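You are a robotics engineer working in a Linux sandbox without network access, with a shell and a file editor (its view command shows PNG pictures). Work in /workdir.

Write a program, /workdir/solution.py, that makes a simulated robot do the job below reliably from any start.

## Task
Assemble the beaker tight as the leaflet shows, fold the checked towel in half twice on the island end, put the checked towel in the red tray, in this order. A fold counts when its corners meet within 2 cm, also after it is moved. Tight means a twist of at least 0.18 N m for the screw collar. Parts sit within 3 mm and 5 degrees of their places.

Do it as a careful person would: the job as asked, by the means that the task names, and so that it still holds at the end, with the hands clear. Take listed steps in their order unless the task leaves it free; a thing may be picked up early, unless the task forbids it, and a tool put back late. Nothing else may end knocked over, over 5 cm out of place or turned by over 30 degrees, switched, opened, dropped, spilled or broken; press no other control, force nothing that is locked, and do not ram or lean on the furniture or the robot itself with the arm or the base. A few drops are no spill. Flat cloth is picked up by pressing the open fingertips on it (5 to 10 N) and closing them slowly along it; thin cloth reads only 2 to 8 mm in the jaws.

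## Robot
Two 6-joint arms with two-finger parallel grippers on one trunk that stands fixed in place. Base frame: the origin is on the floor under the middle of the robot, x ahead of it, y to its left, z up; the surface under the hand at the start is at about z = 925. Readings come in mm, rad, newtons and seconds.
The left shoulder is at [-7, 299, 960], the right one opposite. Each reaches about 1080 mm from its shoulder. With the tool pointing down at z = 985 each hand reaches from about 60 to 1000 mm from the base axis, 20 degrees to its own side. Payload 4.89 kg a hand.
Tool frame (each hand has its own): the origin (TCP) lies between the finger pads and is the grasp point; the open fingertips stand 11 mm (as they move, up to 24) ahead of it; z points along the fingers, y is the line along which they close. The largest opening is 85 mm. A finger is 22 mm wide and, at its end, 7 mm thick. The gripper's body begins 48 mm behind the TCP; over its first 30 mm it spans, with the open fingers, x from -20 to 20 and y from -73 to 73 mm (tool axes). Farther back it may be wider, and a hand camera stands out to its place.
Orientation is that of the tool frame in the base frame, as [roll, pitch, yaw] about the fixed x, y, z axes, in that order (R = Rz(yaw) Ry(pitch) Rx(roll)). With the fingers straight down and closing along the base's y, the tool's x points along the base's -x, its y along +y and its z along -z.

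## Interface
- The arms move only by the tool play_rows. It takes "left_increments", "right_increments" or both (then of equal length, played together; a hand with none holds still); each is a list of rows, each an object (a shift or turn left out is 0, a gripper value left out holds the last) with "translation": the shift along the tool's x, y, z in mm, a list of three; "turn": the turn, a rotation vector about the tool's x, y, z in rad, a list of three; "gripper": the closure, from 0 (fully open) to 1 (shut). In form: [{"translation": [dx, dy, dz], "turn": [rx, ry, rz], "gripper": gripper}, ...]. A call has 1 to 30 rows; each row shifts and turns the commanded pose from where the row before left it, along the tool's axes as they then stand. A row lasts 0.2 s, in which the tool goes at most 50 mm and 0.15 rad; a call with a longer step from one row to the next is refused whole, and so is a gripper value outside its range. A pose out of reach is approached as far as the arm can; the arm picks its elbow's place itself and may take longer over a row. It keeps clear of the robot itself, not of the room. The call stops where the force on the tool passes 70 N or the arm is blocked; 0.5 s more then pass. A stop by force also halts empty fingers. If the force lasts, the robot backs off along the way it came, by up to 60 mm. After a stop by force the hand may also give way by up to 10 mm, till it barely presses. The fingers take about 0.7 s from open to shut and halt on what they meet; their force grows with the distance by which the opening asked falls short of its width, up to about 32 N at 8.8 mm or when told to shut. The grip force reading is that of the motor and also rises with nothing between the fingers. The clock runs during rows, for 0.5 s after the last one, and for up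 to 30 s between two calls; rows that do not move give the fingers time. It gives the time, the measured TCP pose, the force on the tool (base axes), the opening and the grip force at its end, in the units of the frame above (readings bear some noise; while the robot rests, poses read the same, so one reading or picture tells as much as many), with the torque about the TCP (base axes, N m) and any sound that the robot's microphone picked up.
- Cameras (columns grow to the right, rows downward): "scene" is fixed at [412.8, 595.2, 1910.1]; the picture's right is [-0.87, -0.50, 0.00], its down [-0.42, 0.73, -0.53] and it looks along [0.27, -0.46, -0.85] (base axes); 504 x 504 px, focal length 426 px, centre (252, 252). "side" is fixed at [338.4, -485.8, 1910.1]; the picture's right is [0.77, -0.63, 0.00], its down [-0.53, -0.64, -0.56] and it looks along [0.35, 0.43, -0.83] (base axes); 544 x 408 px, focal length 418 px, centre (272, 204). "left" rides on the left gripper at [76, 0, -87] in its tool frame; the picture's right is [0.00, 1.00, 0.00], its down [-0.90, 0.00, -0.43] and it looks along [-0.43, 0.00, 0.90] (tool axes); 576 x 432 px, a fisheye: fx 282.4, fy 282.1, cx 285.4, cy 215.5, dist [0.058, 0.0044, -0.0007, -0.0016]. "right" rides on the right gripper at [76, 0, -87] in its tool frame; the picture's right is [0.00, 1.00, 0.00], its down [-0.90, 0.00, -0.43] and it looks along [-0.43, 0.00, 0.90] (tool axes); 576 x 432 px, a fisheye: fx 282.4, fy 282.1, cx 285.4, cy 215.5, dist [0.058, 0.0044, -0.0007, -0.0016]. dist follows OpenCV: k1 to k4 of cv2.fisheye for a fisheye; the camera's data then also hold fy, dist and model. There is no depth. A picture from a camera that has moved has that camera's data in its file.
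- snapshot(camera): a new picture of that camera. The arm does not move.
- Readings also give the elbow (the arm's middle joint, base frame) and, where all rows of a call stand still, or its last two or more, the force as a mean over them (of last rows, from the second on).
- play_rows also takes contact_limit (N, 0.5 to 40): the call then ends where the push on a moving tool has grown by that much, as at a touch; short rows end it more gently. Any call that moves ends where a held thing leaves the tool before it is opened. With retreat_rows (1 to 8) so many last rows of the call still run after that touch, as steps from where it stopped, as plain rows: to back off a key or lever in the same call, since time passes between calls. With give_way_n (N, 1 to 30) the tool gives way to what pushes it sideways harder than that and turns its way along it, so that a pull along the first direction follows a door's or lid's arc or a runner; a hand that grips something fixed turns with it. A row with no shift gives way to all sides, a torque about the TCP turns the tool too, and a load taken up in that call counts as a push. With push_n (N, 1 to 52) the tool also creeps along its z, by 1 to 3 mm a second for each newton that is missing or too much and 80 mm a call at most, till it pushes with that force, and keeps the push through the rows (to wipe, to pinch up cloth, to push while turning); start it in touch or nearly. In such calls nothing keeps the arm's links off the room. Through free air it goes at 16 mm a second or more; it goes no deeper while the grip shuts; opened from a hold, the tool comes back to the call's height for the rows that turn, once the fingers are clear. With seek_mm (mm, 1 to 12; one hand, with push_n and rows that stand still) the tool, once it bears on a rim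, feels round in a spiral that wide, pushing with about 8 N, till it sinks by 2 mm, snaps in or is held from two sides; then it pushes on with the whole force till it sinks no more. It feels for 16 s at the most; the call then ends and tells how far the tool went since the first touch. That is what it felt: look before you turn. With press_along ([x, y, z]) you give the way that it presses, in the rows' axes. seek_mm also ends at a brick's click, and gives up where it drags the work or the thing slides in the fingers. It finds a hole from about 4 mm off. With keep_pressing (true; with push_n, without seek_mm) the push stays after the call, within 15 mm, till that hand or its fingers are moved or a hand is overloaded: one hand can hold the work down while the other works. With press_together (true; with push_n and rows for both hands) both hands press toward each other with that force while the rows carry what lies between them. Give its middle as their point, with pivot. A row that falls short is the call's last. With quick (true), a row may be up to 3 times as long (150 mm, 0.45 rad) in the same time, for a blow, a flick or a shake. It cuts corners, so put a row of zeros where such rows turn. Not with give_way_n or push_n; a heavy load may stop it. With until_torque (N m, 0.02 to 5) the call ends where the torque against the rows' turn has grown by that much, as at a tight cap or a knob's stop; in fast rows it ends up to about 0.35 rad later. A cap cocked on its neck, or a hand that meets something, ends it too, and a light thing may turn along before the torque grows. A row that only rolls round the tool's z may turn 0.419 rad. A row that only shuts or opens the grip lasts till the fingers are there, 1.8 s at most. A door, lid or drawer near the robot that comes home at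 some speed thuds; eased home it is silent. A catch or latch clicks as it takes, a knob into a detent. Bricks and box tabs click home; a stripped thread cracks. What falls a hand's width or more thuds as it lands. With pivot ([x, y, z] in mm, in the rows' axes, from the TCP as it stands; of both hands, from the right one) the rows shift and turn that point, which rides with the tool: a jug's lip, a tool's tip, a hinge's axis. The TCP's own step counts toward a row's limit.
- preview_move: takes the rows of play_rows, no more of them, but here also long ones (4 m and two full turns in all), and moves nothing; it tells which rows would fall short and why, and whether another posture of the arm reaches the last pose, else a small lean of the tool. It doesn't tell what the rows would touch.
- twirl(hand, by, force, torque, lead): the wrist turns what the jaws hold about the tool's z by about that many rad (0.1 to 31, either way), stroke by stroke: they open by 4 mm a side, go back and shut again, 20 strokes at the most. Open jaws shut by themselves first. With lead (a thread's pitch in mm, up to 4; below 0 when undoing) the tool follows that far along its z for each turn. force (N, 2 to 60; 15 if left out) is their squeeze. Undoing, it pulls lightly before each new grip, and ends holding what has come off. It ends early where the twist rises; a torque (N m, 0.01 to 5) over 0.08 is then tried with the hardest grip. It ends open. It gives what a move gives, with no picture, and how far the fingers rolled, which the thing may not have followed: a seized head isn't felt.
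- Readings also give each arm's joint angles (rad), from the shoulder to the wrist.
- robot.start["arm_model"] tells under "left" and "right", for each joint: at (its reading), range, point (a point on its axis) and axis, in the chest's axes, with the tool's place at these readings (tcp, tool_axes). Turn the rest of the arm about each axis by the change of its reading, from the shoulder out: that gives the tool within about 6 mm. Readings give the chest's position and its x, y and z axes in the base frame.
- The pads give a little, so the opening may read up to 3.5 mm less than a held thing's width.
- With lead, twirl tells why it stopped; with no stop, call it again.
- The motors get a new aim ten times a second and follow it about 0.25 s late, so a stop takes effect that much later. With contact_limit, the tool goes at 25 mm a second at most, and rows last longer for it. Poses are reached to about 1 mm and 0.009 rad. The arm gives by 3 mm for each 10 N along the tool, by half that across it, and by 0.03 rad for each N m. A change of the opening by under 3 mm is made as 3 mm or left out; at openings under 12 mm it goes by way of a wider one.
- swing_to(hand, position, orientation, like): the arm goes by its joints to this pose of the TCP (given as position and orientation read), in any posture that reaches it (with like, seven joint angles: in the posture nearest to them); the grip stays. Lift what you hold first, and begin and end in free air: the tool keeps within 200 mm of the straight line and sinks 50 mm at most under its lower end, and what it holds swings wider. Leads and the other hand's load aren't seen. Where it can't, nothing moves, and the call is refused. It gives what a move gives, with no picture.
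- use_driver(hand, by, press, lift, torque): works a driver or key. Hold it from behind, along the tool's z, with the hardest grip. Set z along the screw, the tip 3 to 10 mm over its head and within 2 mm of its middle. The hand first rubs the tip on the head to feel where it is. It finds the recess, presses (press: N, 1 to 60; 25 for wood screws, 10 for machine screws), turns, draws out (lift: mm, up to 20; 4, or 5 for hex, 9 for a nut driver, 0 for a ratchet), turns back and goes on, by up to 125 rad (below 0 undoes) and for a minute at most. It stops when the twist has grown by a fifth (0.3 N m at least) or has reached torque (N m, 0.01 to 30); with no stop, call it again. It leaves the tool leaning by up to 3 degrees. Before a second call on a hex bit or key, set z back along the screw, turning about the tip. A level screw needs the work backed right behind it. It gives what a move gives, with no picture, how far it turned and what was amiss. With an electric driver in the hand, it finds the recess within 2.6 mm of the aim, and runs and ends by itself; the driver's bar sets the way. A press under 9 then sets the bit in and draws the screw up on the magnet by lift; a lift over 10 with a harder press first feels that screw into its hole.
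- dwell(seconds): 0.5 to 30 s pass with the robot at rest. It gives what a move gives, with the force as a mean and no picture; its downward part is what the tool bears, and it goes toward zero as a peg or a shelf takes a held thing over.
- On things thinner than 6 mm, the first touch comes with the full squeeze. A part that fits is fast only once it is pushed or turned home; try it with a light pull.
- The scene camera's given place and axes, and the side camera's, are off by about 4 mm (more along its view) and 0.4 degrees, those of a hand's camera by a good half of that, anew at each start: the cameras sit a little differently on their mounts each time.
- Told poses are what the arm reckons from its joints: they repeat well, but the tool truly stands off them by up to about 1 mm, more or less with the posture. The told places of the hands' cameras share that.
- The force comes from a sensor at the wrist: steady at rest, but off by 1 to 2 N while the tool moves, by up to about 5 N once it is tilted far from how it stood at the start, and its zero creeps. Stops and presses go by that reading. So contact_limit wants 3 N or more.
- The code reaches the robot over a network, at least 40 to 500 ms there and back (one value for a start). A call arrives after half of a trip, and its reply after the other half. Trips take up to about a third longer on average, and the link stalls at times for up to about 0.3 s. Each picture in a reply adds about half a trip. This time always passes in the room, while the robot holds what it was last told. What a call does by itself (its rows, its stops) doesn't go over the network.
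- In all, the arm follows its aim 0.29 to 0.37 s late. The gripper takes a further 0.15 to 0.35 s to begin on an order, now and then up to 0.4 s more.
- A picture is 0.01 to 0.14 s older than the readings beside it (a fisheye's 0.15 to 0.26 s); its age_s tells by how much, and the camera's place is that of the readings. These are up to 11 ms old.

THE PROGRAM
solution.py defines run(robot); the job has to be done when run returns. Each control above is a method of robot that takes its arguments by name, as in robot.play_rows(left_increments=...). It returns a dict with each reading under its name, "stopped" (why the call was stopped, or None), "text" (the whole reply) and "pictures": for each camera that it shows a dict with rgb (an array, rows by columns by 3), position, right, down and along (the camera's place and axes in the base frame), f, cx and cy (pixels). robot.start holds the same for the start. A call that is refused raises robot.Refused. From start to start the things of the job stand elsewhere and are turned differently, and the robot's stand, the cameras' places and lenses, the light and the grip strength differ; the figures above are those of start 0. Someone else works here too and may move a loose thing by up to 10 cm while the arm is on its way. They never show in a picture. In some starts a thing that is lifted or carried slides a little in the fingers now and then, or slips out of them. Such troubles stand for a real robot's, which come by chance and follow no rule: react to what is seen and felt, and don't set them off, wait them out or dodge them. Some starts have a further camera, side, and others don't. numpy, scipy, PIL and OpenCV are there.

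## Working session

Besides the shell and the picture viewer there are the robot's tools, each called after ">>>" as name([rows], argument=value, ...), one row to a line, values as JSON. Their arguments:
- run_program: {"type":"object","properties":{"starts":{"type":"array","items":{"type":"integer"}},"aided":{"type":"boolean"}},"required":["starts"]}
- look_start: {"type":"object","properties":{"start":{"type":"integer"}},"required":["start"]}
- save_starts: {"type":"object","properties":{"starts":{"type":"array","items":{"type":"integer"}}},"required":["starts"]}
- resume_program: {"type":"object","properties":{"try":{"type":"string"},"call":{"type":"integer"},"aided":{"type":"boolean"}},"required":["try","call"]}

Start 0 reads:
time: 0.0
left_position: [377.9, 90.3, 1280.2]
left_orientation: [-3.141, 0.0, -3.14]
left_ft_force: [0.0, 0.0, 0.0]
left_moment: [0.0, 0.0, 0.0]
left_grip_width: 85.2
left_gripper_force: 0.1
left_joint angles: [0.506, -0.068, 0.0, 1.278, 1.21, 1.571, 0.508]
left_elbow: [30.9, 427.8, 1384.0]
right_position: [370.4, -296.7, 1300.6]
right_orientation: [-3.14, 0.002, -3.14]
right_ft_force: [0.0, 0.0, 0.0]
right_moment: [0.0, 0.0, 0.0]
right_grip_width: 85.2
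right_gripper_force: 0.1
right_joint angles: [-0.033, -0.34, 0.0, 1.428, 1.091, 1.573, -0.037]
right_elbow: [-81.1, -408.1, 1361.2]
chest position: [-0.1, 0.0, 960.1]
chest axes: [[1.0, 0.0, 0.0], [0.0, 1.0, 0.0], [0.0, 0.0, 1.0]]
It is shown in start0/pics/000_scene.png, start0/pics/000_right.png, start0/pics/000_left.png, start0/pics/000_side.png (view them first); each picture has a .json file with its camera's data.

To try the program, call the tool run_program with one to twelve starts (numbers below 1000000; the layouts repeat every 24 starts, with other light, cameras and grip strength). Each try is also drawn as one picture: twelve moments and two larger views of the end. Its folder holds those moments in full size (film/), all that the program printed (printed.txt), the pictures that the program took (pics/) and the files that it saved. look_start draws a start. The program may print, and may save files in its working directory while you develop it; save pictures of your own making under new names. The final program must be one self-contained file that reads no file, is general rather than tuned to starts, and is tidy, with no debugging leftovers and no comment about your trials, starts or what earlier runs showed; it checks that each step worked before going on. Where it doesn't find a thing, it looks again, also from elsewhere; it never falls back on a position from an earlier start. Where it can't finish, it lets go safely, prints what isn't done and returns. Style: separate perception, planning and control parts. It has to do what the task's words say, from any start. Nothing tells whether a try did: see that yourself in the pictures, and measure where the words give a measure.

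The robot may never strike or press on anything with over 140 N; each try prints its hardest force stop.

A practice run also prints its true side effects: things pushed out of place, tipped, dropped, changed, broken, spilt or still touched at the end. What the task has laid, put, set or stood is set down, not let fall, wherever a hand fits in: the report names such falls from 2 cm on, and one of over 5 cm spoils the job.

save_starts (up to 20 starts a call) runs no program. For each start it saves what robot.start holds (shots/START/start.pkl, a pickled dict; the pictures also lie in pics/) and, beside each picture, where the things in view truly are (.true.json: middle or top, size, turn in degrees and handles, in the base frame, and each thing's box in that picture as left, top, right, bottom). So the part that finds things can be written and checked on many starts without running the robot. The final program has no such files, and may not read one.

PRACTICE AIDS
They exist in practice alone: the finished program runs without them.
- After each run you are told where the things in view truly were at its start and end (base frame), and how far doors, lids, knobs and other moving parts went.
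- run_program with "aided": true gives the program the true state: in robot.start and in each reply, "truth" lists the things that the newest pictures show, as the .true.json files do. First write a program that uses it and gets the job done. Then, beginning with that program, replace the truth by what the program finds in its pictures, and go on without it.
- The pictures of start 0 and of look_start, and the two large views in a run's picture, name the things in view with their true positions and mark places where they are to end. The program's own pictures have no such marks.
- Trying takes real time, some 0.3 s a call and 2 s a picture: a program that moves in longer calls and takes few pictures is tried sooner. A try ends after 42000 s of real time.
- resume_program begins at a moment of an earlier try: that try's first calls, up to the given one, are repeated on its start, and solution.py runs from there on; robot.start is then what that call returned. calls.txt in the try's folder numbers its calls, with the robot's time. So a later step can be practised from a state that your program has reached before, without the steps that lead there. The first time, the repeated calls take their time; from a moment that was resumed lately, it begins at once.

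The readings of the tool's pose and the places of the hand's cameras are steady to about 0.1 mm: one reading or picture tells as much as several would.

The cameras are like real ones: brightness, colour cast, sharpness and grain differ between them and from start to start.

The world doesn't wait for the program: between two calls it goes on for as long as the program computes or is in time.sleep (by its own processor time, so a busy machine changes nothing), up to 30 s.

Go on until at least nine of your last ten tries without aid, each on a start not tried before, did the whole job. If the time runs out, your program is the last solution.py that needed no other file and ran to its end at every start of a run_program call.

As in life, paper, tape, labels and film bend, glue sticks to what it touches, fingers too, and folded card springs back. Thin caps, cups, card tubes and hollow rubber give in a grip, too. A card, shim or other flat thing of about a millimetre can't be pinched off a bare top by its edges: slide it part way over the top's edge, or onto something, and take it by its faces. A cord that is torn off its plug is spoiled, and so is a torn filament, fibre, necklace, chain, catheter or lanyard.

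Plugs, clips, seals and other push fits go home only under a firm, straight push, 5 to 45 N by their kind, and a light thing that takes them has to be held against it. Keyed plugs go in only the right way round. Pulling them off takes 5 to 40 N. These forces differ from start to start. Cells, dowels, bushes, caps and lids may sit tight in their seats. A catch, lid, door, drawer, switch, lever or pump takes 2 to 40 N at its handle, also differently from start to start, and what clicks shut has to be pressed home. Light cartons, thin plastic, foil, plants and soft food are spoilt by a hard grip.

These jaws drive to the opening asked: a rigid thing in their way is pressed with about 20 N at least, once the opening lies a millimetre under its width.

```bash
cd /workdir && ls -laR . | head -60 && cat start0/pics/*.json
```

```text
.:
total 16
drwxr-xr-x  4 agent agent 4096 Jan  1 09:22 .
drwxr-xr-x 22 root  root  4096 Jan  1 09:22 ..
drwxr-xr-x  2 agent agent 4096 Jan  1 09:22 pics
drwxr-xr-x  3 agent agent 4096 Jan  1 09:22 start0

./pics:
total 8
drwxr-xr-x 2 agent agent 4096 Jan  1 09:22 .
drwxr-xr-x 4 agent agent 4096 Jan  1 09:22 ..

./start0:
total 12
drwxr-xr-x 3 agent agent 4096 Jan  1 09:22 .
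drwxr-xr-x 4 agent agent 4096 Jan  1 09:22 ..
drwxr-xr-x 2 agent agent 4096 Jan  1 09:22 pics

./start0/pics:
total 1560
drwxr-xr-x 2 agent agent   4096 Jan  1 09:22 .
drwxr-xr-x 3 agent agent   4096 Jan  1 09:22 ..
-rw-r--r-- 1 agent agent    266 Jan  1  1970 000_left.json
-rw-r--r-- 1 agent agent 344528 Jan  1  1970 000_left.png
-rw-r--r-- 1 agent agent    272 Jan  1  1970 000_right.json
-rw-r--r-- 1 agent agent 388671 Jan  1  1970 000_right.png
-rw-r--r-- 1 agent agent    197 Jan  1  1970 000_scene.json
-rw-r--r-- 1 agent agent 422609 Jan  1  1970 000_scene.png
-rw-r--r-- 1 agent agent    197 Jan  1  1970 000_side.json
-rw-r--r-- 1 agent agent 406721 Jan  1  1970 000_side.png
{"position": [302.4, 90.4, 1367.7], "right": [-0.001, 1.0, -0.0001], "down": [0.9033, 0.0009, 0.429], "along": [0.429, 0.0004, -0.9033], "f": 282.4, "cx": 285.4, "cy": 215.5, "fy": 282.1, "dist": [0.058, 0.0044, -0.0007, -0.0016], "model": "fisheye", "age_s": 0.248}{"position": [294.2, -296.5, 1387.4], "right": [-0.0018, 1.0, -0.0015], "down": [0.9027, 0.0023, 0.4302], "along": [0.4302, -0.0006, -0.9027], "f": 282.4, "cx": 285.4, "cy": 215.5, "fy": 282.1, "dist": [0.058, 0.0044, -0.0007, -0.0016], "model": "fisheye", "age_s": 0.237}{"position": [412.8, 595.2, 1910.1], "right": [-0.8654, -0.5011, 0.0], "down": [-0.4242, 0.7326, -0.5322], "along": [0.2667, -0.4606, -0.8466], "f": 425.8, "cx": 252.0, "cy": 252.0, "age_s": 0.035}{"position": [338.4, -485.8, 1910.1], "right": [0.7731, -0.6343, 0.0], "down": [-0.5262, -0.6414, -0.5583], "along": [0.3541, 0.4316, -0.8296], "f": 418.4, "cx": 272.0, "cy": 204.0, "age_s": 0.051}
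```

View /workdir/start0/pics/000_scene.png

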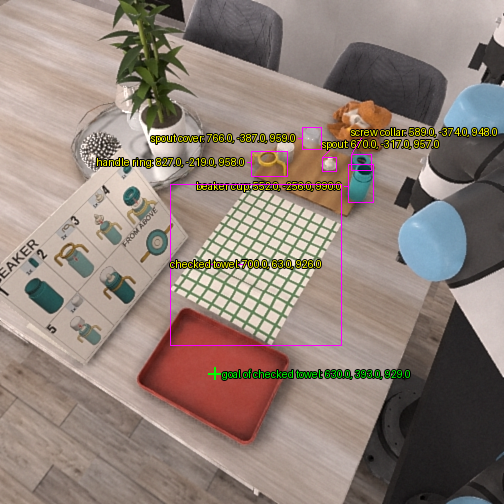

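View /workdir/start0/pics/000_side.png

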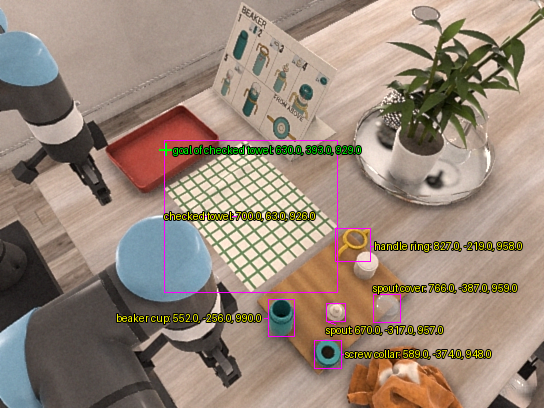

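View /workdir/start0/pics/000_left.png

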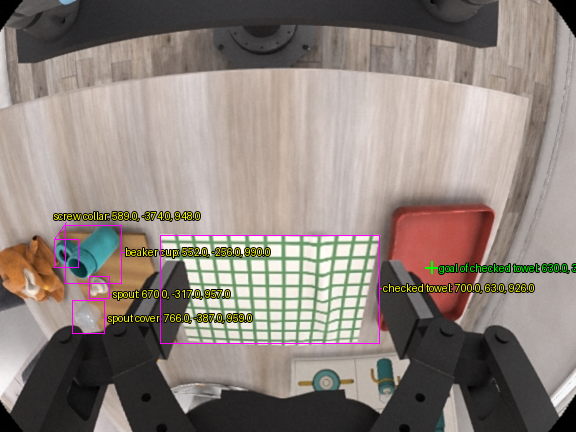

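View /workdir/start0/pics/000_right.png

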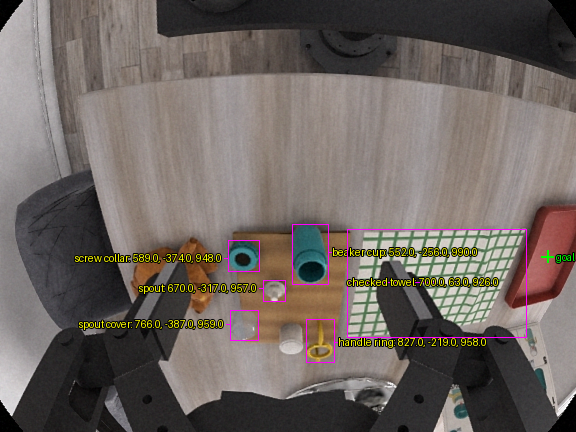

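>>> save_starts(starts=[0,1,2,3,4,5,6,7,8,9,10,11])

```text
shots/0: start.pkl, pics/000_scene.true.json, pics/000_right.true.json, pics/000_left.true.json, pics/000_side.true.json
shots/1: start.pkl, pics/000_scene.true.json, pics/000_right.true.json, pics/000_left.true.json, pics/000_side.true.json
shots/2: start.pkl, pics/000_scene.true.json, pics/000_right.true.json, pics/000_left.true.json, pics/000_side.true.json
shots/3: start.pkl, pics/000_scene.true.json, pics/000_right.true.json, pics/000_left.true.json, pics/000_side.true.json
shots/4: start.pkl, pics/000_scene.true.json, pics/000_right.true.json, pics/000_left.true.json, pics/000_side.true.json
shots/5: start.pkl, pics/000_scene.true.json, pics/000_right.true.json, pics/000_left.true.json, pics/000_side.true.json
shots/6: start.pkl, pics/000_scene.true.json, pics/000_right.true.json, pics/000_left.true.json, pics/000_side.true.json
shots/7: start.pkl, pics/000_scene.true.json, pics/000_right.true.json, pics/000_left.true.json, pics/000_side.true.json
shots/8: start.pkl, pics/000_scene.true.json, pics/000_right.true.json, pics/000_left.true.json, pics/000_side.true.json
shots/9: start.pkl, pics/000_scene.true.json, pics/000_right.true.json, pics/000_left.true.json, pics/000_side.true.json
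shots/10: start.pkl, pics/000_scene.true.json, pics/000_right.true.json, pics/000_left.true.json, pics/000_side.true.json
shots/11: start.pkl, pics/000_scene.true.json, pics/000_right.true.json, pics/000_left.true.json, pics/000_side.true.json
```

```bash
cd /workdir && nproc && free -g && python3 -V && pip list 2>/dev/null | head -50
```

```text
2
               total        used        free      shared  buff/cache   available
Mem:               3           0           3           0           0           3
Swap:              0           0           0
Python 3.13.15
```

```bash
cd /workdir && ls shots/0 shots/0/pics && cat shots/0/pics/000_scene.true.json && python3 -c "
import pickle,numpy as np, cv2, scipy
print(np.__version__, cv2.__version__, scipy.__version__)
d=pickle.load(open('shots/0/start.pkl','rb'))
for k,v in d.items():
    if k=='pictures':
        for c,p in v.items(): print(c,{a:(b.shape if a=='rgb' else b) for a,b in p.items()})
    else: print(k,':',v)
"
```

```text
shots/0:
pics
start.pkl

shots/0/pics:
000_left.json
000_left.png
000_left.true.json
000_right.json
000_right.png
000_right.true.json
000_scene.json
000_scene.png
000_scene.true.json
000_side.json
000_side.png
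000_side.true.json
{"time_s": 0.0, "things": [{"name": "beaker cup", "centre": [552.0, -256.0, 990.0], "size": [56.0, 56.0, 107.0], "yaw": 13.0, "tilt": 0, "foot_top_z": [937.0, 1044.0], "box": [348, 164, 373, 202]}, {"name": "handle ring", "centre": [827.0, -219.0, 958.0], "size": [124.0, 60.0, 54.0], "yaw": -179.0, "tilt": 6, "foot_top_z": [924.0, 991.0], "box": [251, 151, 287, 176]}, {"name": "spout", "centre": [670.0, -317.0, 957.0], "size": [45.0, 45.0, 40.0], "yaw": 119.0, "tilt": 0, "foot_top_z": [937.0, 977.0], "box": [322, 157, 336, 171]}, {"name": "screw collar", "centre": [589.0, -374.0, 948.0], "size": [58.0, 58.0, 22.0], "yaw": -77.0, "tilt": 0, "foot_top_z": [937.0, 958.0], "box": [351, 154, 371, 170]}, {"name": "spout cover", "centre": [766.0, -387.0, 959.0], "size": [57.0, 57.0, 44.0], "yaw": -73.0, "tilt": 0, "foot_top_z": [937.0, 981.0], "box": [302, 127, 321, 149]}, {"name": "checked towel", "centre": [700.0, 63.0, 926.0], "corners": [[551.0, 267.0, 926.0], [550.0, -144.0, 926.0], [850.0, -144.0, 926.0], [848.0, 267.0, 926.0]], "top_z": 939.0, "own_corners": [[551.0, 267.0, 926.0], [550.0, -144.0, 926.0], [850.0, -144.0, 926.0], [848.0, 267.0, 926.0]], "lies_open": 1.0, "box": [170, 184, 341, 345]}, {"name": "island end", "top": [640.0, -62.0, 925.0], "size": [1200.0, 730.0], "yaw": -90.0}, {"name": "tray", "top": [630.0, 393.0, 929.0], "size": [202.0, 282.0], "yaw": -87.0}]}2.3.5 4.12.0 1.16.1
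stopped : None
text : time: 0.0
left_position: [377.9, 90.3, 1280.2]
left_orientation: [-3.141, 0.0, -3.14]
left_ft_force: [0.0, 0.0, 0.0]
left_moment: [0.0, 0.0, 0.0]
left_grip_width: 85.2
left_gripper_force: 0.1
left_joint angles: [0.506, -0.068, 0.0, 1.278, 1.21, 1.571, 0.508]
left_elbow: [30.9, 427.8, 1384.0]
right_position: [370.4, -296.7, 1300.6]
right_orientation: [-3.14, 0.002, -3.14]
right_ft_force: [0.0, 0.0, 0.0]
right_moment: [0.0, 0.0, 0.0]
right_grip_width: 85.2
right_gripper_force: 0.1
right_joint angles: [-0.033, -0.34, 0.0, 1.428, 1.091, 1.573, -0.037]
right_elbow: [-81.1, -408.1, 1361.2]
chest position: [-0.1, 0.0, 960.1]
chest axes: [[1.0, 0.0, 0.0], [0.0, 1.0, 0.0], [0.0, 0.0, 1.0]]
time : 0.0
left_position : [377.9, 90.3, 1280.2]
left_orientation : [-3.141, 0.0, -3.14]
left_ft_force : [0.0, 0.0, 0.0]
left_moment : [0.0, 0.0, 0.0]
left_grip_width : 85.2
left_gripper_force : 0.1
left_joint angles : [0.506, -0.068, 0.0, 1.278, 1.21, 1.571, 0.508]
left_elbow : [30.9, 427.8, 1384.0]
right_position : [370.4, -296.7, 1300.6]
right_orientation : [-3.14, 0.002, -3.14]
right_ft_force : [0.0, 0.0, 0.0]
right_moment : [0.0, 0.0, 0.0]
right_grip_width : 85.2
right_gripper_force : 0.1
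right_joint angles : [-0.033, -0.34, 0.0, 1.428, 1.091, 1.573, -0.037]
right_elbow : [-81.1, -408.1, 1361.2]
chest position : [-0.1, 0.0, 960.1]
chest axes : [[1.0, 0.0, 0.0], [0.0, 1.0, 0.0], [0.0, 0.0, 1.0]]
scene {'position': array([ 412.8,  595.2, 1910.1]), 'right': array([-0.8654, -0.5011,  0.    ]), 'down': array([-0.4242,  0.7326, -0.5322]), 'along': array([ 0.2667, -0.4606, -0.8466]), 'f': 425.8, 'cx': 252.0, 'cy': 252.0, 'age_s': 0.035, 'rgb': (504, 504, 3)}
right {'position': array([ 294.2, -296.5, 1387.4]), 'right': array([-0.0018,  1.    , -0.0015]), 'down': array([0.9027, 0.0023, 0.4302]), 'along': array([ 4.302e-01, -6.000e-04, -9.027e-01]), 'f': 282.4, 'cx': 285.4, 'cy': 215.5, 'fy': 282.1, 'dist': array([ 0.058 ,  0.0044, -0.0007, -0.0016]), 'model': 'fisheye', 'age_s': 0.237, 'rgb': (432, 576, 3)}
left {'position': array([ 302.4,   90.4, 1367.7]), 'right': array([-1.e-03,  1.e+00, -1.e-04]), 'down': array([9.033e-01, 9.000e-04, 4.290e-01]), 'along': array([ 4.290e-01,  4.000e-04, -9.033e-01]), 'f': 282.4, 'cx': 285.4, 'cy': 215.5, 'fy': 282.1, 'dist': array([ 0.058 ,  0.0044, -0.0007, -0.0016]), 'model': 'fisheye', 'age_s': 0.248, 'rgb': (432, 576, 3)}
side {'position': array([ 338.4, -485.8, 1910.1]), 'right': array([ 0.7731, -0.6343,  0.    ]), 'down': array([-0.5262, -0.6414, -0.5583]), 'along': array([ 0.3541,  0.4316, -0.8296]), 'f': 418.4, 'cx': 272.0, 'cy': 204.0, 'age_s': 0.051, 'rgb': (408, 544, 3)}
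arm_model : {'left': {'at': [0.50667, -0.06789, 0.0, 1.27828, 1.21021, 1.57097, 0.50824], 'range': [[-2.96706, 2.96706], [-1.65806, 1.95477], [0.0, 0.0], [0.03491, 2.86234], [-1.15192, 4.76475], [-2.96706, 2.96706], [-3.05433, 3.05433]], 'point': [[60.0, 420.0, 0.0], [-7.0, 299.3, 0.0], [-7.0, 299.3, 0.0], [31.4, 427.9, 424.0], [352.1, 249.9, 562.3], [290.5, 138.8, 562.3], [378.0, 90.3, 462.2]], 'axis': [[0.0, 0.0, -1.0], [0.4852, 0.8744, 0.0], [0.0, 0.0, 0.0], [0.4852, 0.8744, 0.0], [-0.4852, -0.8744, 0.0], [0.8744, -0.4852, -0.0001], [0.0, -0.0002, 1.0]], 'slides': [False, False, False, False, False, False, False], 'tcp': [377.9, 90.4, 320.2], 'tool_axes': [[-1.0, -0.0017, 0.0], [-0.0017, 1.0, 0.0002], [0.0, 0.0002, -1.0]]}, 'right': {'at': [-0.03351, -0.33982, 0.0, 1.42838, 1.08996, 1.57237, -0.03595], 'range': [[-2.96706, 2.96706], [-1.65806, 1.95477], [0.0, 0.0], [0.03491, 2.86234], [-1.15192, 4.76475], [-2.96706, 2.96706], [-3.05433, 3.05433]], 'point': [[60.0, -420.0, 0.0], [64.6, -282.1, 0.0], [64.6, -282.1, 0.0], [-81.4, -408.3, 400.7], [265.7, -419.9, 582.5], [270.0, -293.0, 582.5], [370.1, -296.5, 482.6]], 'axis': [[0.0, 0.0, 1.0], [0.0335, 0.9994, 0.0], [0.0, 0.0, 0.0], [0.0335, 0.9994, 0.0], [-0.0335, -0.9994, 0.0], [-0.9994, 0.0335, -0.0014], [0.0013, -0.0016, -1.0]], 'slides': [False, False, False, False, False, False, False], 'tcp': [370.3, -296.7, 340.6], 'tool_axes': [[-1.0, -0.0025, -0.0013], [-0.0025, 1.0, -0.0016], [0.0013, -0.0016, -1.0]]}}
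```

>>> save_starts(starts=[12,13])

```text
shots/12: start.pkl, pics/000_scene.true.json, pics/000_right.true.json, pics/000_left.true.json, pics/000_side.true.json
shots/13: start.pkl, pics/000_scene.true.json, pics/000_right.true.json, pics/000_left.true.json, pics/000_side.true.json
```

```bash
cd /workdir && mkdir -p v && cat > montage.py <<'EOF'
import sys, cv2, numpy as np
def montage(files, out, cols=3, scale=1.0, labels=None):
    ims=[cv2.imread(f) if isinstance(f,str) else f for f in files]
    ims=[cv2.resize(i,None,fx=scale,fy=scale,interpolation=cv2.INTER_CUBIC if scale>1 else cv2.INTER_AREA) for i in ims]
    h=max(i.shape[0] for i in ims); w=max(i.shape[1] for i in ims)
    rows=(len(ims)+cols-1)//cols
    M=np.zeros((rows*h,cols*w,3),np.uint8)
    for k,i in enumerate(ims):
        r,c=divmod(k,cols)
        M[r*h:r*h+i.shape[0],c*w:c*w+i.shape[1]]=i
        lab = labels[k] if labels else (files[k][-28:] if isinstance(files[k],str) else str(k))
        cv2.putText(M,lab,(c*w+4,r*h+14),cv2.FONT_HERSHEY_SIMPLEX,0.45,(0,255,255),1,cv2.LINE_AA)
    cv2.imwrite(out,M)
if __name__=='__main__':
    montage(sys.argv[4:],sys.argv[1],int(sys.argv[2]),float(sys.argv[3]))
EOF
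python3 montage.py v/m1.png 3 1 $(for i in 0 1 2 3 4 5; do echo shots/$i/pics/000_scene.png; done)
python3 montage.py v/m2.png 3 1 $(for i in 6 7 8 9 10 11; do echo shots/$i/pics/000_scene.png; done)
python3 - <<'EOF'
import json,glob
for s in range(12):
    th={}
    for f in glob.glob(f'shots/{s}/pics/*.true.json'):
        for t in json.load(open(f))['things']: th[t['name']]=t
    print('---',s, len(glob.glob(f'shots/{s}/pics/*.true.json')))
    for n,t in th.items():
        print('  ',n,{k:v for k,v in t.items() if k not in('name','box','own_corners')})
EOF
```

```text
--- 0 4
   beaker cup {'centre': [552.0, -256.0, 990.0], 'size': [56.0, 56.0, 107.0], 'yaw': 13.0, 'tilt': 0, 'foot_top_z': [937.0, 1044.0]}
   handle ring {'centre': [827.0, -219.0, 958.0], 'size': [124.0, 60.0, 54.0], 'yaw': -179.0, 'tilt': 6, 'foot_top_z': [924.0, 991.0]}
   spout {'centre': [670.0, -317.0, 957.0], 'size': [45.0, 45.0, 40.0], 'yaw': 119.0, 'tilt': 0, 'foot_top_z': [937.0, 977.0]}
   screw collar {'centre': [589.0, -374.0, 948.0], 'size': [58.0, 58.0, 22.0], 'yaw': -77.0, 'tilt': 0, 'foot_top_z': [937.0, 958.0]}
   spout cover {'centre': [766.0, -387.0, 959.0], 'size': [57.0, 57.0, 44.0], 'yaw': -73.0, 'tilt': 0, 'foot_top_z': [937.0, 981.0]}
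   checked towel {'centre': [700.0, 63.0, 926.0], 'corners': [[551.0, 267.0, 926.0], [550.0, -144.0, 926.0], [850.0, -144.0, 926.0], [848.0, 267.0, 926.0]], 'top_z': 939.0, 'lies_open': 1.0}
   island end {'top': [640.0, -62.0, 925.0], 'size': [1200.0, 730.0], 'yaw': -90.0}
   tray {'top': [630.0, 393.0, 929.0], 'size': [202.0, 282.0], 'yaw': -87.0}
--- 1 4
   beaker cup {'centre': [633.0, -244.0, 990.0], 'size': [56.0, 56.0, 107.0], 'yaw': -81.0, 'tilt': 0, 'foot_top_z': [937.0, 1044.0]}
   handle ring {'centre': [885.0, -337.0, 970.0], 'size': [124.0, 60.0, 54.0], 'yaw': -91.0, 'tilt': 0, 'foot_top_z': [942.0, 997.0]}
   spout {'centre': [777.0, -244.0, 957.0], 'size': [45.0, 45.0, 40.0], 'yaw': -126.0, 'tilt': 0, 'foot_top_z': [937.0, 977.0]}
   screw collar {'centre': [641.0, -393.0, 948.0], 'size': [58.0, 58.0, 22.0], 'yaw': 57.0, 'tilt': 0, 'foot_top_z': [937.0, 958.0]}
   spout cover {'centre': [766.0, -412.0, 959.0], 'size': [57.0, 57.0, 44.0], 'yaw': -13.0, 'tilt': 0, 'foot_top_z': [937.0, 981.0]}
   checked towel {'centre': [726.0, 17.0, 926.0], 'corners': [[574.0, 220.0, 926.0], [579.0, -192.0, 926.0], [879.0, -188.0, 926.0], [871.0, 224.0, 926.0]], 'top_z': 939.0, 'lies_open': 1.0}
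   island end {'top': [690.0, -113.0, 925.0], 'size': [1200.0, 730.0], 'yaw': -90.0}
   tray {'top': [693.0, 371.0, 929.0], 'size': [202.0, 282.0], 'yaw': -90.0}
--- 2 4
   beaker cup {'centre': [589.0, -241.0, 990.0], 'size': [56.0, 56.0, 107.0], 'yaw': 102.0, 'tilt': 0, 'foot_top_z': [937.0, 1044.0]}
   handle ring {'centre': [820.0, -273.0, 958.0], 'size': [124.0, 60.0, 54.0], 'yaw': 19.0, 'tilt': 6, 'foot_top_z': [924.0, 991.0]}
   spout {'centre': [700.0, -142.0, 957.0], 'size': [45.0, 45.0, 40.0], 'yaw': 27.0, 'tilt': 0, 'foot_top_z': [937.0, 977.0]}
   screw collar {'centre': [556.0, -337.0, 944.0], 'size': [58.0, 58.0, 22.0], 'yaw': 118.0, 'tilt': 19, 'foot_top_z': [922.0, 967.0]}
   spout cover {'centre': [672.0, -257.0, 959.0], 'size': [57.0, 57.0, 44.0], 'yaw': 10.0, 'tilt': 0, 'foot_top_z': [937.0, 981.0]}
   checked towel {'centre': [676.0, 121.0, 926.0], 'corners': [[517.0, -79.0, 926.0], [817.0, -92.0, 926.0], [833.0, 319.0, 926.0], [536.0, 332.0, 926.0]], 'top_z': 939.0, 'lies_open': 1.0}
   island end {'top': [640.0, -12.0, 925.0], 'size': [1200.0, 730.0], 'yaw': -90.0}
   tray {'top': [672.0, 436.0, 929.0], 'size': [202.0, 282.0], 'yaw': -93.0}
   drying board {'centre': [695.0, -224.0, 957.0], 'size': [220.0, 310.0, 65.0], 'yaw': -85.0, 'tilt': 0, 'foot_top_z': [925.0, 990.0]}
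--- 3 4
   beaker cup {'centre': [692.0, -198.0, 990.0], 'size': [56.0, 56.0, 107.0], 'yaw': -141.0, 'tilt': 0, 'foot_top_z': [937.0, 1044.0]}
   handle ring {'centre': [934.0, -303.0, 958.0], 'size': [124.0, 60.0, 54.0], 'yaw': -25.0, 'tilt': 6, 'foot_top_z': [924.0, 991.0]}
   spout {'centre': [805.0, -150.0, 957.0], 'size': [45.0, 45.0, 40.0], 'yaw': 168.0, 'tilt': 0, 'foot_top_z': [937.0, 977.0]}
   screw collar {'centre': [685.0, -284.0, 948.0], 'size': [58.0, 58.0, 22.0], 'yaw': -92.0, 'tilt': 0, 'foot_top_z': [937.0, 958.0]}
   spout cover {'centre': [763.0, -283.0, 959.0], 'size': [57.0, 57.0, 44.0], 'yaw': 178.0, 'tilt': 0, 'foot_top_z': [937.0, 981.0]}
   checked towel {'centre': [821.0, 110.0, 926.0], 'corners': [[670.0, 313.0, 926.0], [673.0, -98.0, 926.0], [973.0, -95.0, 926.0], [967.0, 316.0, 926.0]], 'top_z': 939.0, 'lies_open': 1.0}
   island end {'top': [740.0, -13.0, 925.0], 'size': [1200.0, 730.0], 'yaw': -90.0}
   tray {'top': [805.0, 442.0, 929.0], 'size': [202.0, 282.0], 'yaw': -91.0}
--- 4 4
   beaker cup {'centre': [638.0, -254.0, 990.0], 'size': [56.0, 56.0, 107.0], 'yaw': 75.0, 'tilt': 0, 'foot_top_z': [937.0, 1044.0]}
   handle ring {'centre': [885.0, -362.0, 958.0], 'size': [124.0, 60.0, 54.0], 'yaw': -5.0, 'tilt': 6, 'foot_top_z': [924.0, 991.0]}
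   spout {'centre': [751.0, -206.0, 957.0], 'size': [45.0, 45.0, 40.0], 'yaw': 46.0, 'tilt': 0, 'foot_top_z': [937.0, 977.0]}
   screw collar {'centre': [625.0, -342.0, 948.0], 'size': [58.0, 58.0, 22.0], 'yaw': 136.0, 'tilt': 0, 'foot_top_z': [937.0, 958.0]}
   spout cover {'centre': [748.0, -347.0, 959.0], 'size': [57.0, 57.0, 44.0], 'yaw': -147.0, 'tilt': 0, 'foot_top_z': [937.0, 981.0]}
   checked towel {'centre': [737.0, 69.0, 926.0], 'corners': [[573.0, -127.0, 926.0], [872.0, -148.0, 926.0], [899.0, 263.0, 926.0], [602.0, 284.0, 926.0]], 'top_z': 938.0, 'lies_open': 1.0}
   island end {'top': [690.0, -62.0, 925.0], 'size': [1200.0, 730.0], 'yaw': -90.0}
   tray {'top': [709.0, 400.0, 929.0], 'size': [202.0, 282.0], 'yaw': -98.0}
--- 5 4
   beaker cup {'centre': [600.0, -352.0, 990.0], 'size': [56.0, 56.0, 107.0], 'yaw': 93.0, 'tilt': 0, 'foot_top_z': [937.0, 1044.0]}
   handle ring {'centre': [904.0, -478.0, 958.0], 'size': [124.0, 60.0, 54.0], 'yaw': -176.0, 'tilt': 6, 'foot_top_z': [924.0, 991.0]}
   spout {'centre': [759.0, -401.0, 957.0], 'size': [45.0, 45.0, 40.0], 'yaw': -135.0, 'tilt': 0, 'foot_top_z': [937.0, 977.0]}
   screw collar {'centre': [612.0, -454.0, 948.0], 'size': [58.0, 58.0, 22.0], 'yaw': 146.0, 'tilt': 0, 'foot_top_z': [937.0, 958.0]}
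   spout cover {'centre': [733.0, -537.0, 959.0], 'size': [57.0, 57.0, 44.0], 'yaw': 4.0, 'tilt': 0, 'foot_top_z': [937.0, 981.0]}
   checked towel {'centre': [779.0, -86.0, 926.0], 'corners': [[618.0, 110.0, 926.0], [641.0, -301.0, 926.0], [940.0, -284.0, 926.0], [916.0, 127.0, 926.0]], 'top_z': 939.0, 'lies_open': 1.0}
   island end {'top': [690.0, -212.0, 925.0], 'size': [1200.0, 730.0], 'yaw': -90.0}
   tray {'top': [720.0, 247.0, 929.0], 'size': [202.0, 282.0], 'yaw': -91.0}
--- 6 4
   beaker cup {'centre': [556.0, -352.0, 990.0], 'size': [56.0, 56.0, 107.0], 'yaw': 47.0, 'tilt': 0, 'foot_top_z': [937.0, 1044.0]}
   handle ring {'centre': [859.0, -332.0, 958.0], 'size': [124.0, 60.0, 54.0], 'yaw': 60.0, 'tilt': 6, 'foot_top_z': [924.0, 991.0]}
   spout {'centre': [725.0, -323.0, 957.0], 'size': [45.0, 45.0, 40.0], 'yaw': -177.0, 'tilt': 0, 'foot_top_z': [937.0, 977.0]}
   screw collar {'centre': [575.0, -513.0, 948.0], 'size': [58.0, 58.0, 22.0], 'yaw': -137.0, 'tilt': 0, 'foot_top_z': [937.0, 958.0]}
   spout cover {'centre': [739.0, -499.0, 959.0], 'size': [57.0, 57.0, 44.0], 'yaw': -88.0, 'tilt': 0, 'foot_top_z': [937.0, 981.0]}
   checked towel {'centre': [700.0, -87.0, 926.0], 'corners': [[551.0, 118.0, 926.0], [550.0, -294.0, 926.0], [850.0, -294.0, 926.0], [848.0, 117.0, 926.0]], 'top_z': 939.0, 'lies_open': 1.0}
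   island end {'top': [640.0, -212.0, 925.0], 'size': [1200.0, 730.0], 'yaw': -90.0}
   tray {'top': [694.0, 249.0, 929.0], 'size': [202.0, 282.0], 'yaw': -97.0}
   drying board {'centre': [708.0, -422.0, 957.0], 'size': [220.0, 310.0, 65.0], 'yaw': -90.0, 'tilt': 0, 'foot_top_z': [925.0, 990.0]}
   orange t-shirt {'centre': [661.0, -689.0, 955.0], 'corners': [[573.0, -710.0, 999.0], [733.0, -793.0, 927.0], [754.0, -640.0, 926.0], [563.0, -612.0, 943.0]], 'top_z': 1025.0, 'lies_open': 0.21, 'neck': [705.0, -672.0, 927.0]}
--- 7 4
   beaker cup {'centre': [653.0, -242.0, 990.0], 'size': [56.0, 56.0, 107.0], 'yaw': 0.0, 'tilt': 0, 'foot_top_z': [937.0, 1044.0]}
   handle ring {'centre': [911.0, -266.0, 949.0], 'size': [124.0, 60.0, 54.0], 'yaw': -10.0, 'tilt': 52, 'foot_top_z': [903.0, 996.0]}
   spout {'centre': [780.0, -261.0, 957.0], 'size': [45.0, 45.0, 40.0], 'yaw': -98.0, 'tilt': 0, 'foot_top_z': [937.0, 977.0]}
   screw collar {'centre': [640.0, -374.0, 948.0], 'size': [58.0, 58.0, 22.0], 'yaw': -32.0, 'tilt': 0, 'foot_top_z': [937.0, 958.0]}
   spout cover {'centre': [765.0, -437.0, 959.0], 'size': [57.0, 57.0, 44.0], 'yaw': -152.0, 'tilt': 0, 'foot_top_z': [937.0, 981.0]}
   checked towel {'centre': [800.0, 13.0, 926.0], 'corners': [[651.0, 217.0, 926.0], [650.0, -194.0, 926.0], [950.0, -194.0, 926.0], [948.0, 217.0, 926.0]], 'top_z': 939.0, 'lies_open': 1.0}
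   island end {'top': [740.0, -113.0, 925.0], 'size': [1200.0, 730.0], 'yaw': -90.0}
   tray {'top': [695.0, 359.0, 929.0], 'size': [202.0, 282.0], 'yaw': -85.0}
--- 8 4
   beaker cup {'centre': [671.0, -261.0, 990.0], 'size': [56.0, 56.0, 107.0], 'yaw': -177.0, 'tilt': 0, 'foot_top_z': [937.0, 1044.0]}
   handle ring {'centre': [888.0, -186.0, 942.0], 'size': [124.0, 60.0, 54.0], 'yaw': 158.0, 'tilt': 58, 'foot_top_z': [902.0, 983.0]}
   spout {'centre': [772.0, -281.0, 957.0], 'size': [45.0, 45.0, 40.0], 'yaw': -79.0, 'tilt': 0, 'foot_top_z': [937.0, 977.0]}
   screw collar {'centre': [670.0, -353.0, 948.0], 'size': [58.0, 58.0, 22.0], 'yaw': -114.0, 'tilt': 0, 'foot_top_z': [937.0, 958.0]}
   spout cover {'centre': [778.0, -432.0, 959.0], 'size': [57.0, 57.0, 44.0], 'yaw': 139.0, 'tilt': 0, 'foot_top_z': [937.0, 981.0]}
   checked towel {'centre': [800.0, 13.0, 926.0], 'corners': [[651.0, 217.0, 926.0], [650.0, -194.0, 926.0], [950.0, -194.0, 926.0], [948.0, 217.0, 926.0]], 'top_z': 939.0, 'lies_open': 1.0}
   island end {'top': [740.0, -113.0, 925.0], 'size': [1200.0, 730.0], 'yaw': -90.0}
   tray {'top': [718.0, 354.0, 929.0], 'size': [202.0, 282.0], 'yaw': -89.0}
   drying board {'centre': [773.0, -337.0, 957.0], 'size': [220.0, 310.0, 65.0], 'yaw': -79.0, 'tilt': 0, 'foot_top_z': [925.0, 990.0]}
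--- 9 4
   beaker cup {'centre': [603.0, -184.0, 990.0], 'size': [56.0, 56.0, 107.0], 'yaw': 162.0, 'tilt': 0, 'foot_top_z': [937.0, 1044.0]}
   handle ring {'centre': [796.0, -356.0, 949.0], 'size': [124.0, 60.0, 54.0], 'yaw': 12.0, 'tilt': 52, 'foot_top_z': [903.0, 996.0]}
   spout {'centre': [603.0, -383.0, 957.0], 'size': [45.0, 45.0, 40.0], 'yaw': -59.0, 'tilt': 0, 'foot_top_z': [937.0, 977.0]}
   screw collar {'centre': [596.0, -299.0, 948.0], 'size': [58.0, 58.0, 22.0], 'yaw': -18.0, 'tilt': 0, 'foot_top_z': [937.0, 958.0]}
   spout cover {'centre': [807.0, -214.0, 959.0], 'size': [57.0, 57.0, 44.0], 'yaw': -42.0, 'tilt': 0, 'foot_top_z': [937.0, 981.0]}
   checked towel {'centre': [696.0, 77.0, 926.0], 'corners': [[550.0, 284.0, 926.0], [543.0, -128.0, 926.0], [843.0, -132.0, 926.0], [847.0, 279.0, 926.0]], 'top_z': 939.0, 'lies_open': 1.0}
   island end {'top': [640.0, -62.0, 925.0], 'size': [1200.0, 730.0], 'yaw': -90.0}
   tray {'top': [675.0, 408.0, 929.0], 'size': [202.0, 282.0], 'yaw': -96.0}
--- 10 4
   beaker cup {'centre': [734.0, -408.0, 990.0], 'size': [56.0, 56.0, 107.0], 'yaw': 115.0, 'tilt': 0, 'foot_top_z': [937.0, 1044.0]}
   handle ring {'centre': [908.0, -355.0, 958.0], 'size': [124.0, 60.0, 54.0], 'yaw': -156.0, 'tilt': 6, 'foot_top_z': [924.0, 991.0]}
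   spout {'centre': [750.0, -325.0, 957.0], 'size': [45.0, 45.0, 40.0], 'yaw': -4.0, 'tilt': 0, 'foot_top_z': [937.0, 977.0]}
   screw collar {'centre': [612.0, -415.0, 948.0], 'size': [58.0, 58.0, 22.0], 'yaw': 87.0, 'tilt': 0, 'foot_top_z': [937.0, 958.0]}
   spout cover {'centre': [582.0, -520.0, 955.0], 'size': [57.0, 57.0, 44.0], 'yaw': -68.0, 'tilt': 19, 'foot_top_z': [923.0, 987.0]}
   checked towel {'centre': [750.0, -87.0, 926.0], 'corners': [[601.0, 117.0, 926.0], [600.0, -294.0, 926.0], [900.0, -294.0, 926.0], [898.0, 117.0, 926.0]], 'top_z': 939.0, 'lies_open': 1.0}
   island end {'top': [690.0, -212.0, 925.0], 'size': [1200.0, 730.0], 'yaw': -90.0}
   tray {'top': [623.0, 261.0, 929.0], 'size': [202.0, 282.0], 'yaw': -86.0}
   drying board {'centre': [750.0, -433.0, 957.0], 'size': [220.0, 310.0, 65.0], 'yaw': -90.0, 'tilt': 0, 'foot_top_z': [925.0, 990.0]}
   orange t-shirt {'centre': [711.0, -689.0, 955.0], 'corners': [[622.0, -711.0, 999.0], [782.0, -794.0, 927.0], [804.0, -640.0, 926.0], [613.0, -613.0, 943.0]], 'top_z': 1025.0, 'lies_open': 0.21, 'neck': [755.0, -672.0, 927.0]}
   red tray {'centre': [623.0, 261.0, 942.0], 'size': [210.0, 290.0, 35.0], 'yaw': -86.0, 'tilt': 0, 'foot_top_z': [925.0, 960.0]}
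--- 11 4
   beaker cup {'centre': [709.0, -280.0, 990.0], 'size': [56.0, 56.0, 107.0], 'yaw': -162.0, 'tilt': 0, 'foot_top_z': [937.0, 1044.0]}
   handle ring {'centre': [875.0, -290.0, 964.0], 'size': [124.0, 60.0, 54.0], 'yaw': 109.0, 'tilt': 0, 'foot_top_z': [937.0, 991.0]}
   spout {'centre': [801.0, -417.0, 957.0], 'size': [45.0, 45.0, 40.0], 'yaw': -172.0, 'tilt': 0, 'foot_top_z': [937.0, 977.0]}
   screw collar {'centre': [609.0, -366.0, 948.0], 'size': [58.0, 58.0, 22.0], 'yaw': -18.0, 'tilt': 0, 'foot_top_z': [937.0, 958.0]}
   spout cover {'centre': [612.0, -276.0, 959.0], 'size': [57.0, 57.0, 44.0], 'yaw': -163.0, 'tilt': 0, 'foot_top_z': [937.0, 981.0]}
   checked towel {'centre': [716.0, 29.0, 926.0], 'corners': [[569.0, 235.0, 926.0], [564.0, -176.0, 926.0], [863.0, -180.0, 926.0], [867.0, 232.0, 926.0]], 'top_z': 939.0, 'lies_open': 0.99}
   island end {'top': [690.0, -113.0, 925.0], 'size': [1200.0, 730.0], 'yaw': -90.0}
   tray {'top': [682.0, 350.0, 929.0], 'size': [202.0, 282.0], 'yaw': -86.0}
```

View /workdir/v/m1.png

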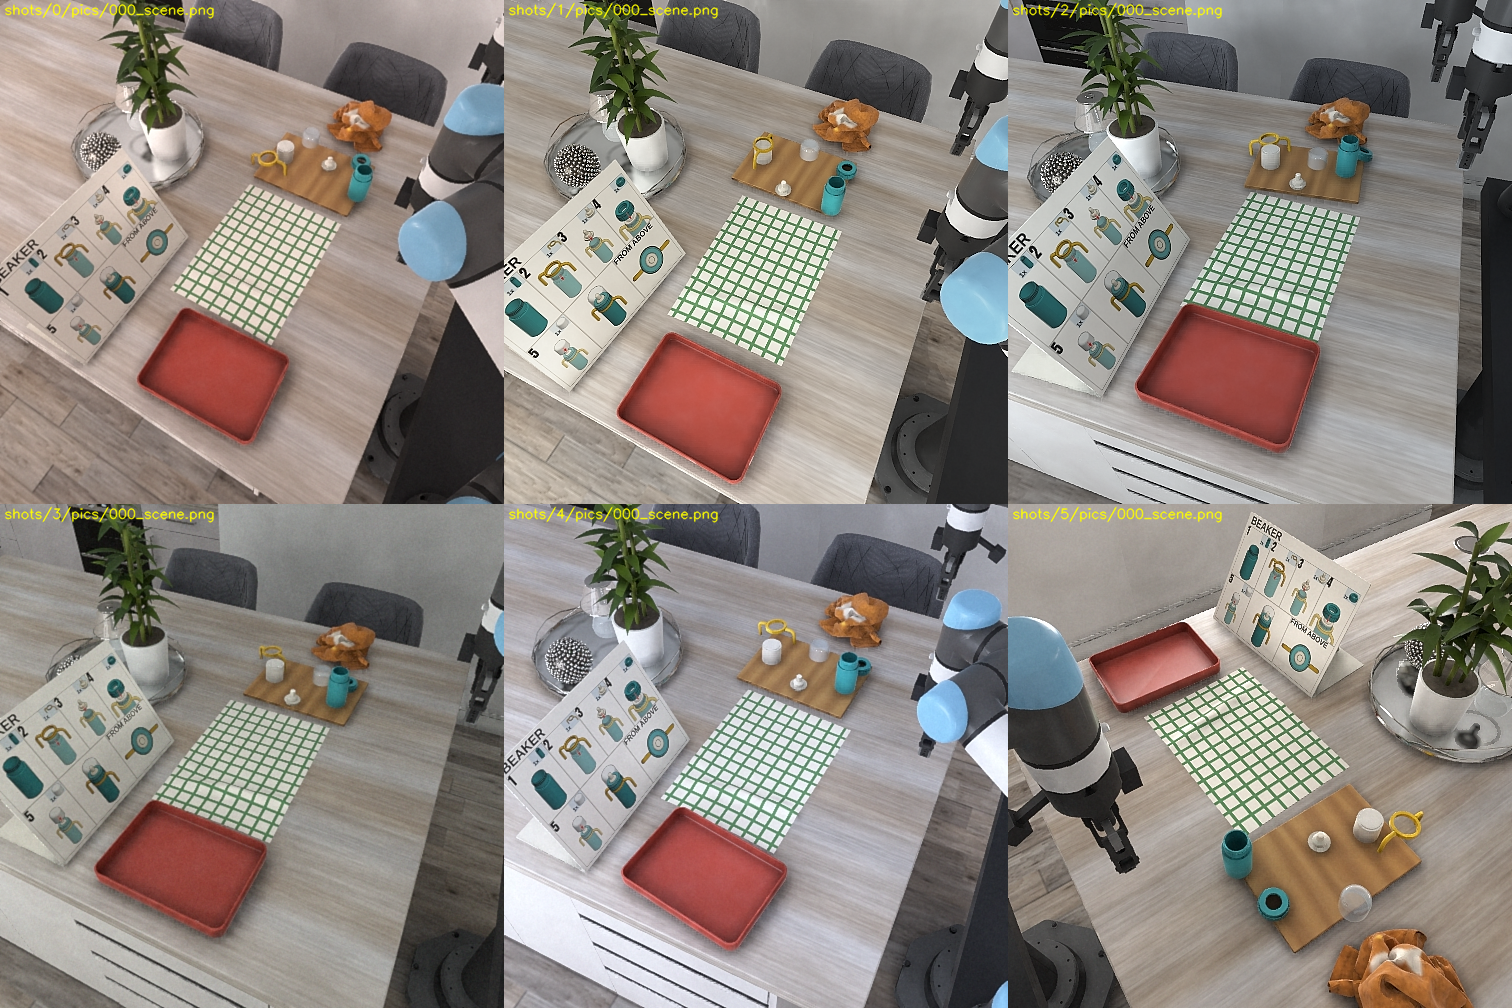

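View /workdir/v/m2.png

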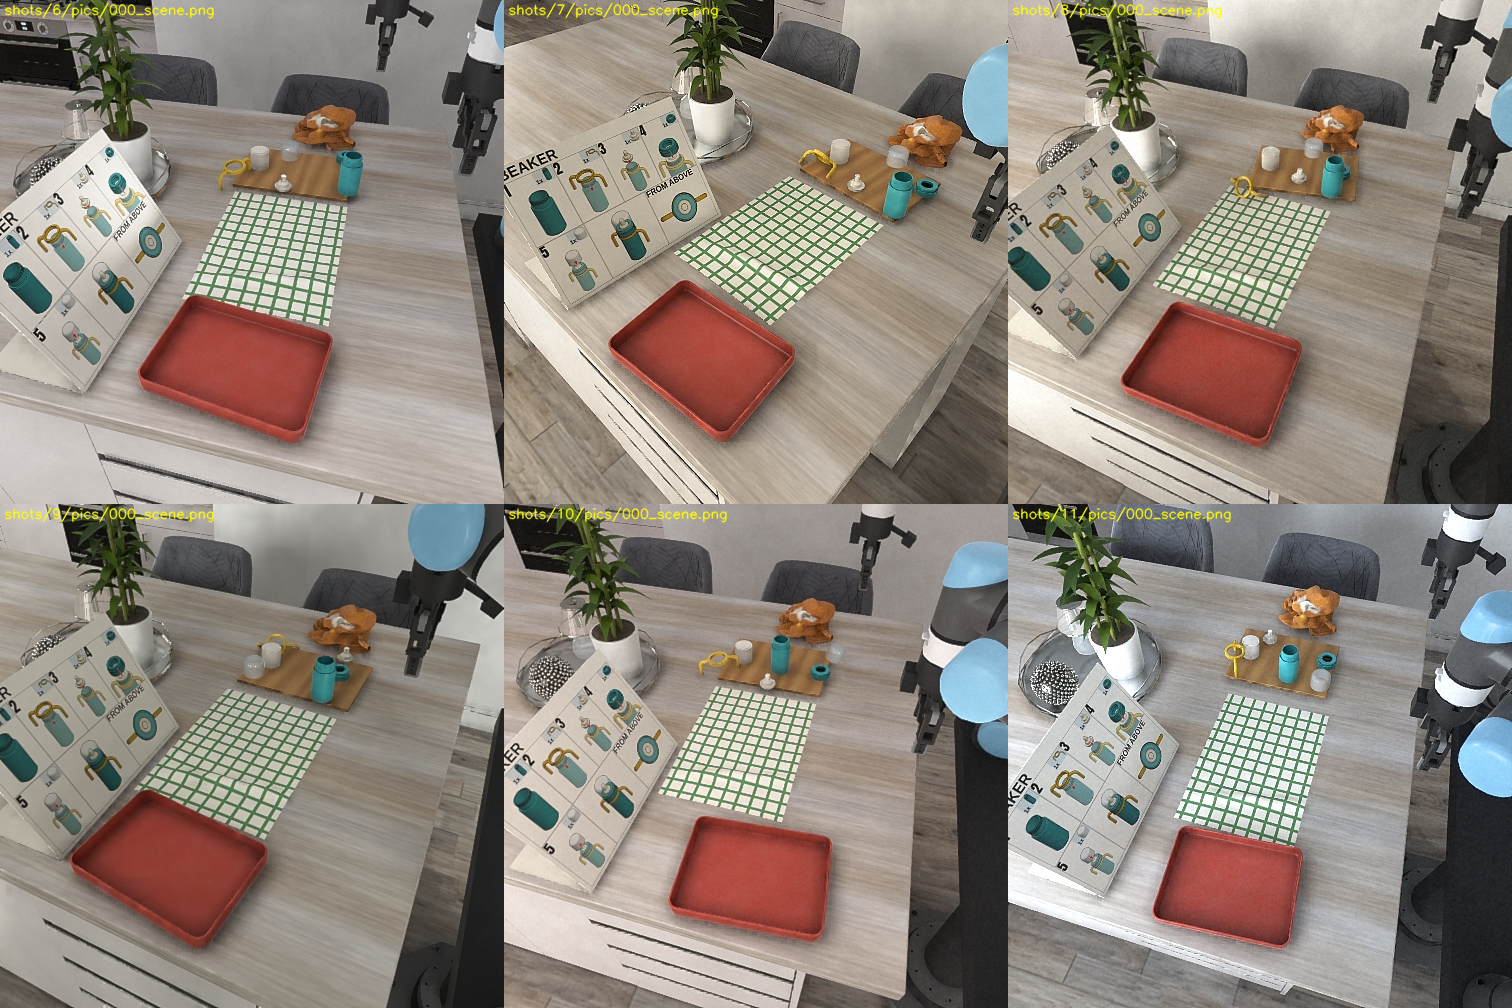

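```bash
cd /workdir && mkdir -p dev && cat > dev/base0.py <<'EOF'
import numpy as np, cv2, pickle
from scipy.spatial.transform import Rotation as Rot

def unit(v):
    v=np.asarray(v,float); return v/np.linalg.norm(v)
def rot(axis,ang): return Rot.from_rotvec(unit(axis)*ang).as_matrix()
DOWN=np.diag([-1.,1.,-1.])
def down(yaw=0.,pitch=0.):
    return rot([0,0,1],yaw)@rot([0,1,0],-pitch)@DOWN
CAM=np.array([76.,0,-87]); CAM_AX=unit([-0.43,0,0.90])

class Rig:
    def __init__(s,robot):
        s.r=robot; s.last=robot.start; s.n=0
    def pose(s,h):
        return np.array(s.last[h+'_position'],float), Rot.from_euler('xyz',s.last[h+'_orientation']).as_matrix()
    def play(s,**k):
        s.last=s.r.play_rows(**k)
        if s.last['stopped']: print('stopped:',s.last['stopped'])
        return s.last
    def rows(s,p0,R0,p1,R1,step=45,turn=0.14,grip=None):
        rv=Rot.from_matrix(R0.T@R1).as_rotvec()
        n=int(max(1,np.ceil(np.linalg.norm(p1-p0)/step),np.ceil(np.linalg.norm(rv)/turn)))
        out=[];R=R0
        for i in range(n):
            row={'translation':(R.T@(p1-p0)/n).tolist(),'turn':(rv/n).tolist()}
            if grip is not None: row['gripper']=grip
            out.append(row); R=R@Rot.from_rotvec(rv/n).as_matrix()
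        return out
    def move(s,h,p,R=None,step=45,grip=None,**k):
        p0,R0=s.pose(h)
        if R is None: R=R0
        rows=s.rows(p0,R0,np.array(p,float),R,step,grip=grip)
        for i in range(0,len(rows),30):
            s.play(**{h+'_increments':rows[i:i+30]},**k)
            if s.last['stopped']: break
        p1,R1=s.pose(h)
        print(h,'to',np.round(p,1),'err',np.round(p1-p,1),round(np.linalg.norm(Rot.from_matrix(R.T@R1).as_rotvec()),4),'t',s.last['time'],'pics',list(s.last.get('pictures',{})))
        return s.last
    def snap(s,c):
        r=s.r.snapshot(camera=c)
        return r['pictures'][c]
    def look(s,h,target,R,dist):
        p=np.array(target,float)-dist*(R@CAM_AX)-R@CAM
        s.move(h,p,R)
        return s.snap(h)
EOF
cat dev/base0.py > solution.py; cat >> solution.py <<'EOF'
def run(robot):
    g=Rig(robot)
    T={t['name']:t for t in robot.start['truth']}
    print([m for m in dir(robot) if not m.startswith('_')])
    g.move('left',[500,300,1280],down(0,0.3))
    print(g.last['text']); print(g.last.keys())
    g.look('left',[990,330,1080],down(0,0.65),420)
    g.look('left',[1000,400,1120],down(0,0.7),260)
    g.look('left',[1000,260,1120],down(0,0.7),260)
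    g.look('left',[960,400,1020],down(0,0.65),260)
    g.look('left',[960,260,1020],down(0,0.65),260)
    g.move('left',[400,300,1280],down(0,0))
    g.move('right',[500,-300,1200],down(0,0))
    for n in ['beaker cup','screw collar','spout','spout cover','handle ring']:
        c=np.array(T[n]['centre'])
        g.move('right',[c[0]-50,c[1],1150],down(0,0))
        g.look('right',c,down(0,0),230 if n!='beaker cup' else 250)
        print(g.last['text'])
EOF
python3 - <<'EOF'
import pickle,numpy as np
d=pickle.load(open('/workdir/shots/0/start.pkl','rb'))
def ray(p,u,v): 
    r=p['along']+p['right']*(u-p['cx'])/p['f']+p['down']*(v-p['cy'])/p['f']; return r/np.linalg.norm(r)
p=d['pictures']['scene']
for uv in [(188,243),(88,363)]:
    r=ray(p,*uv); print(p['position']+r*(925-p['position'][2])/r[2])
q=d['pictures']['side']
a=ray(p,120,145); b=ray(q,335,70)
t=np.linalg.lstsq(np.c_[a,-b],q['position']-p['position'],rcond=None)[0]; print(p['position']+a*t[0],q['position']+b*t[1])
EOF
```

```text
[891.27531813 122.58993119 925.        ]
[902.1145641  518.59916846 925.        ]
[1049.80500479  109.33352427 1202.31631934] [1041.25729402  109.79469116 1194.3068099 ]
```

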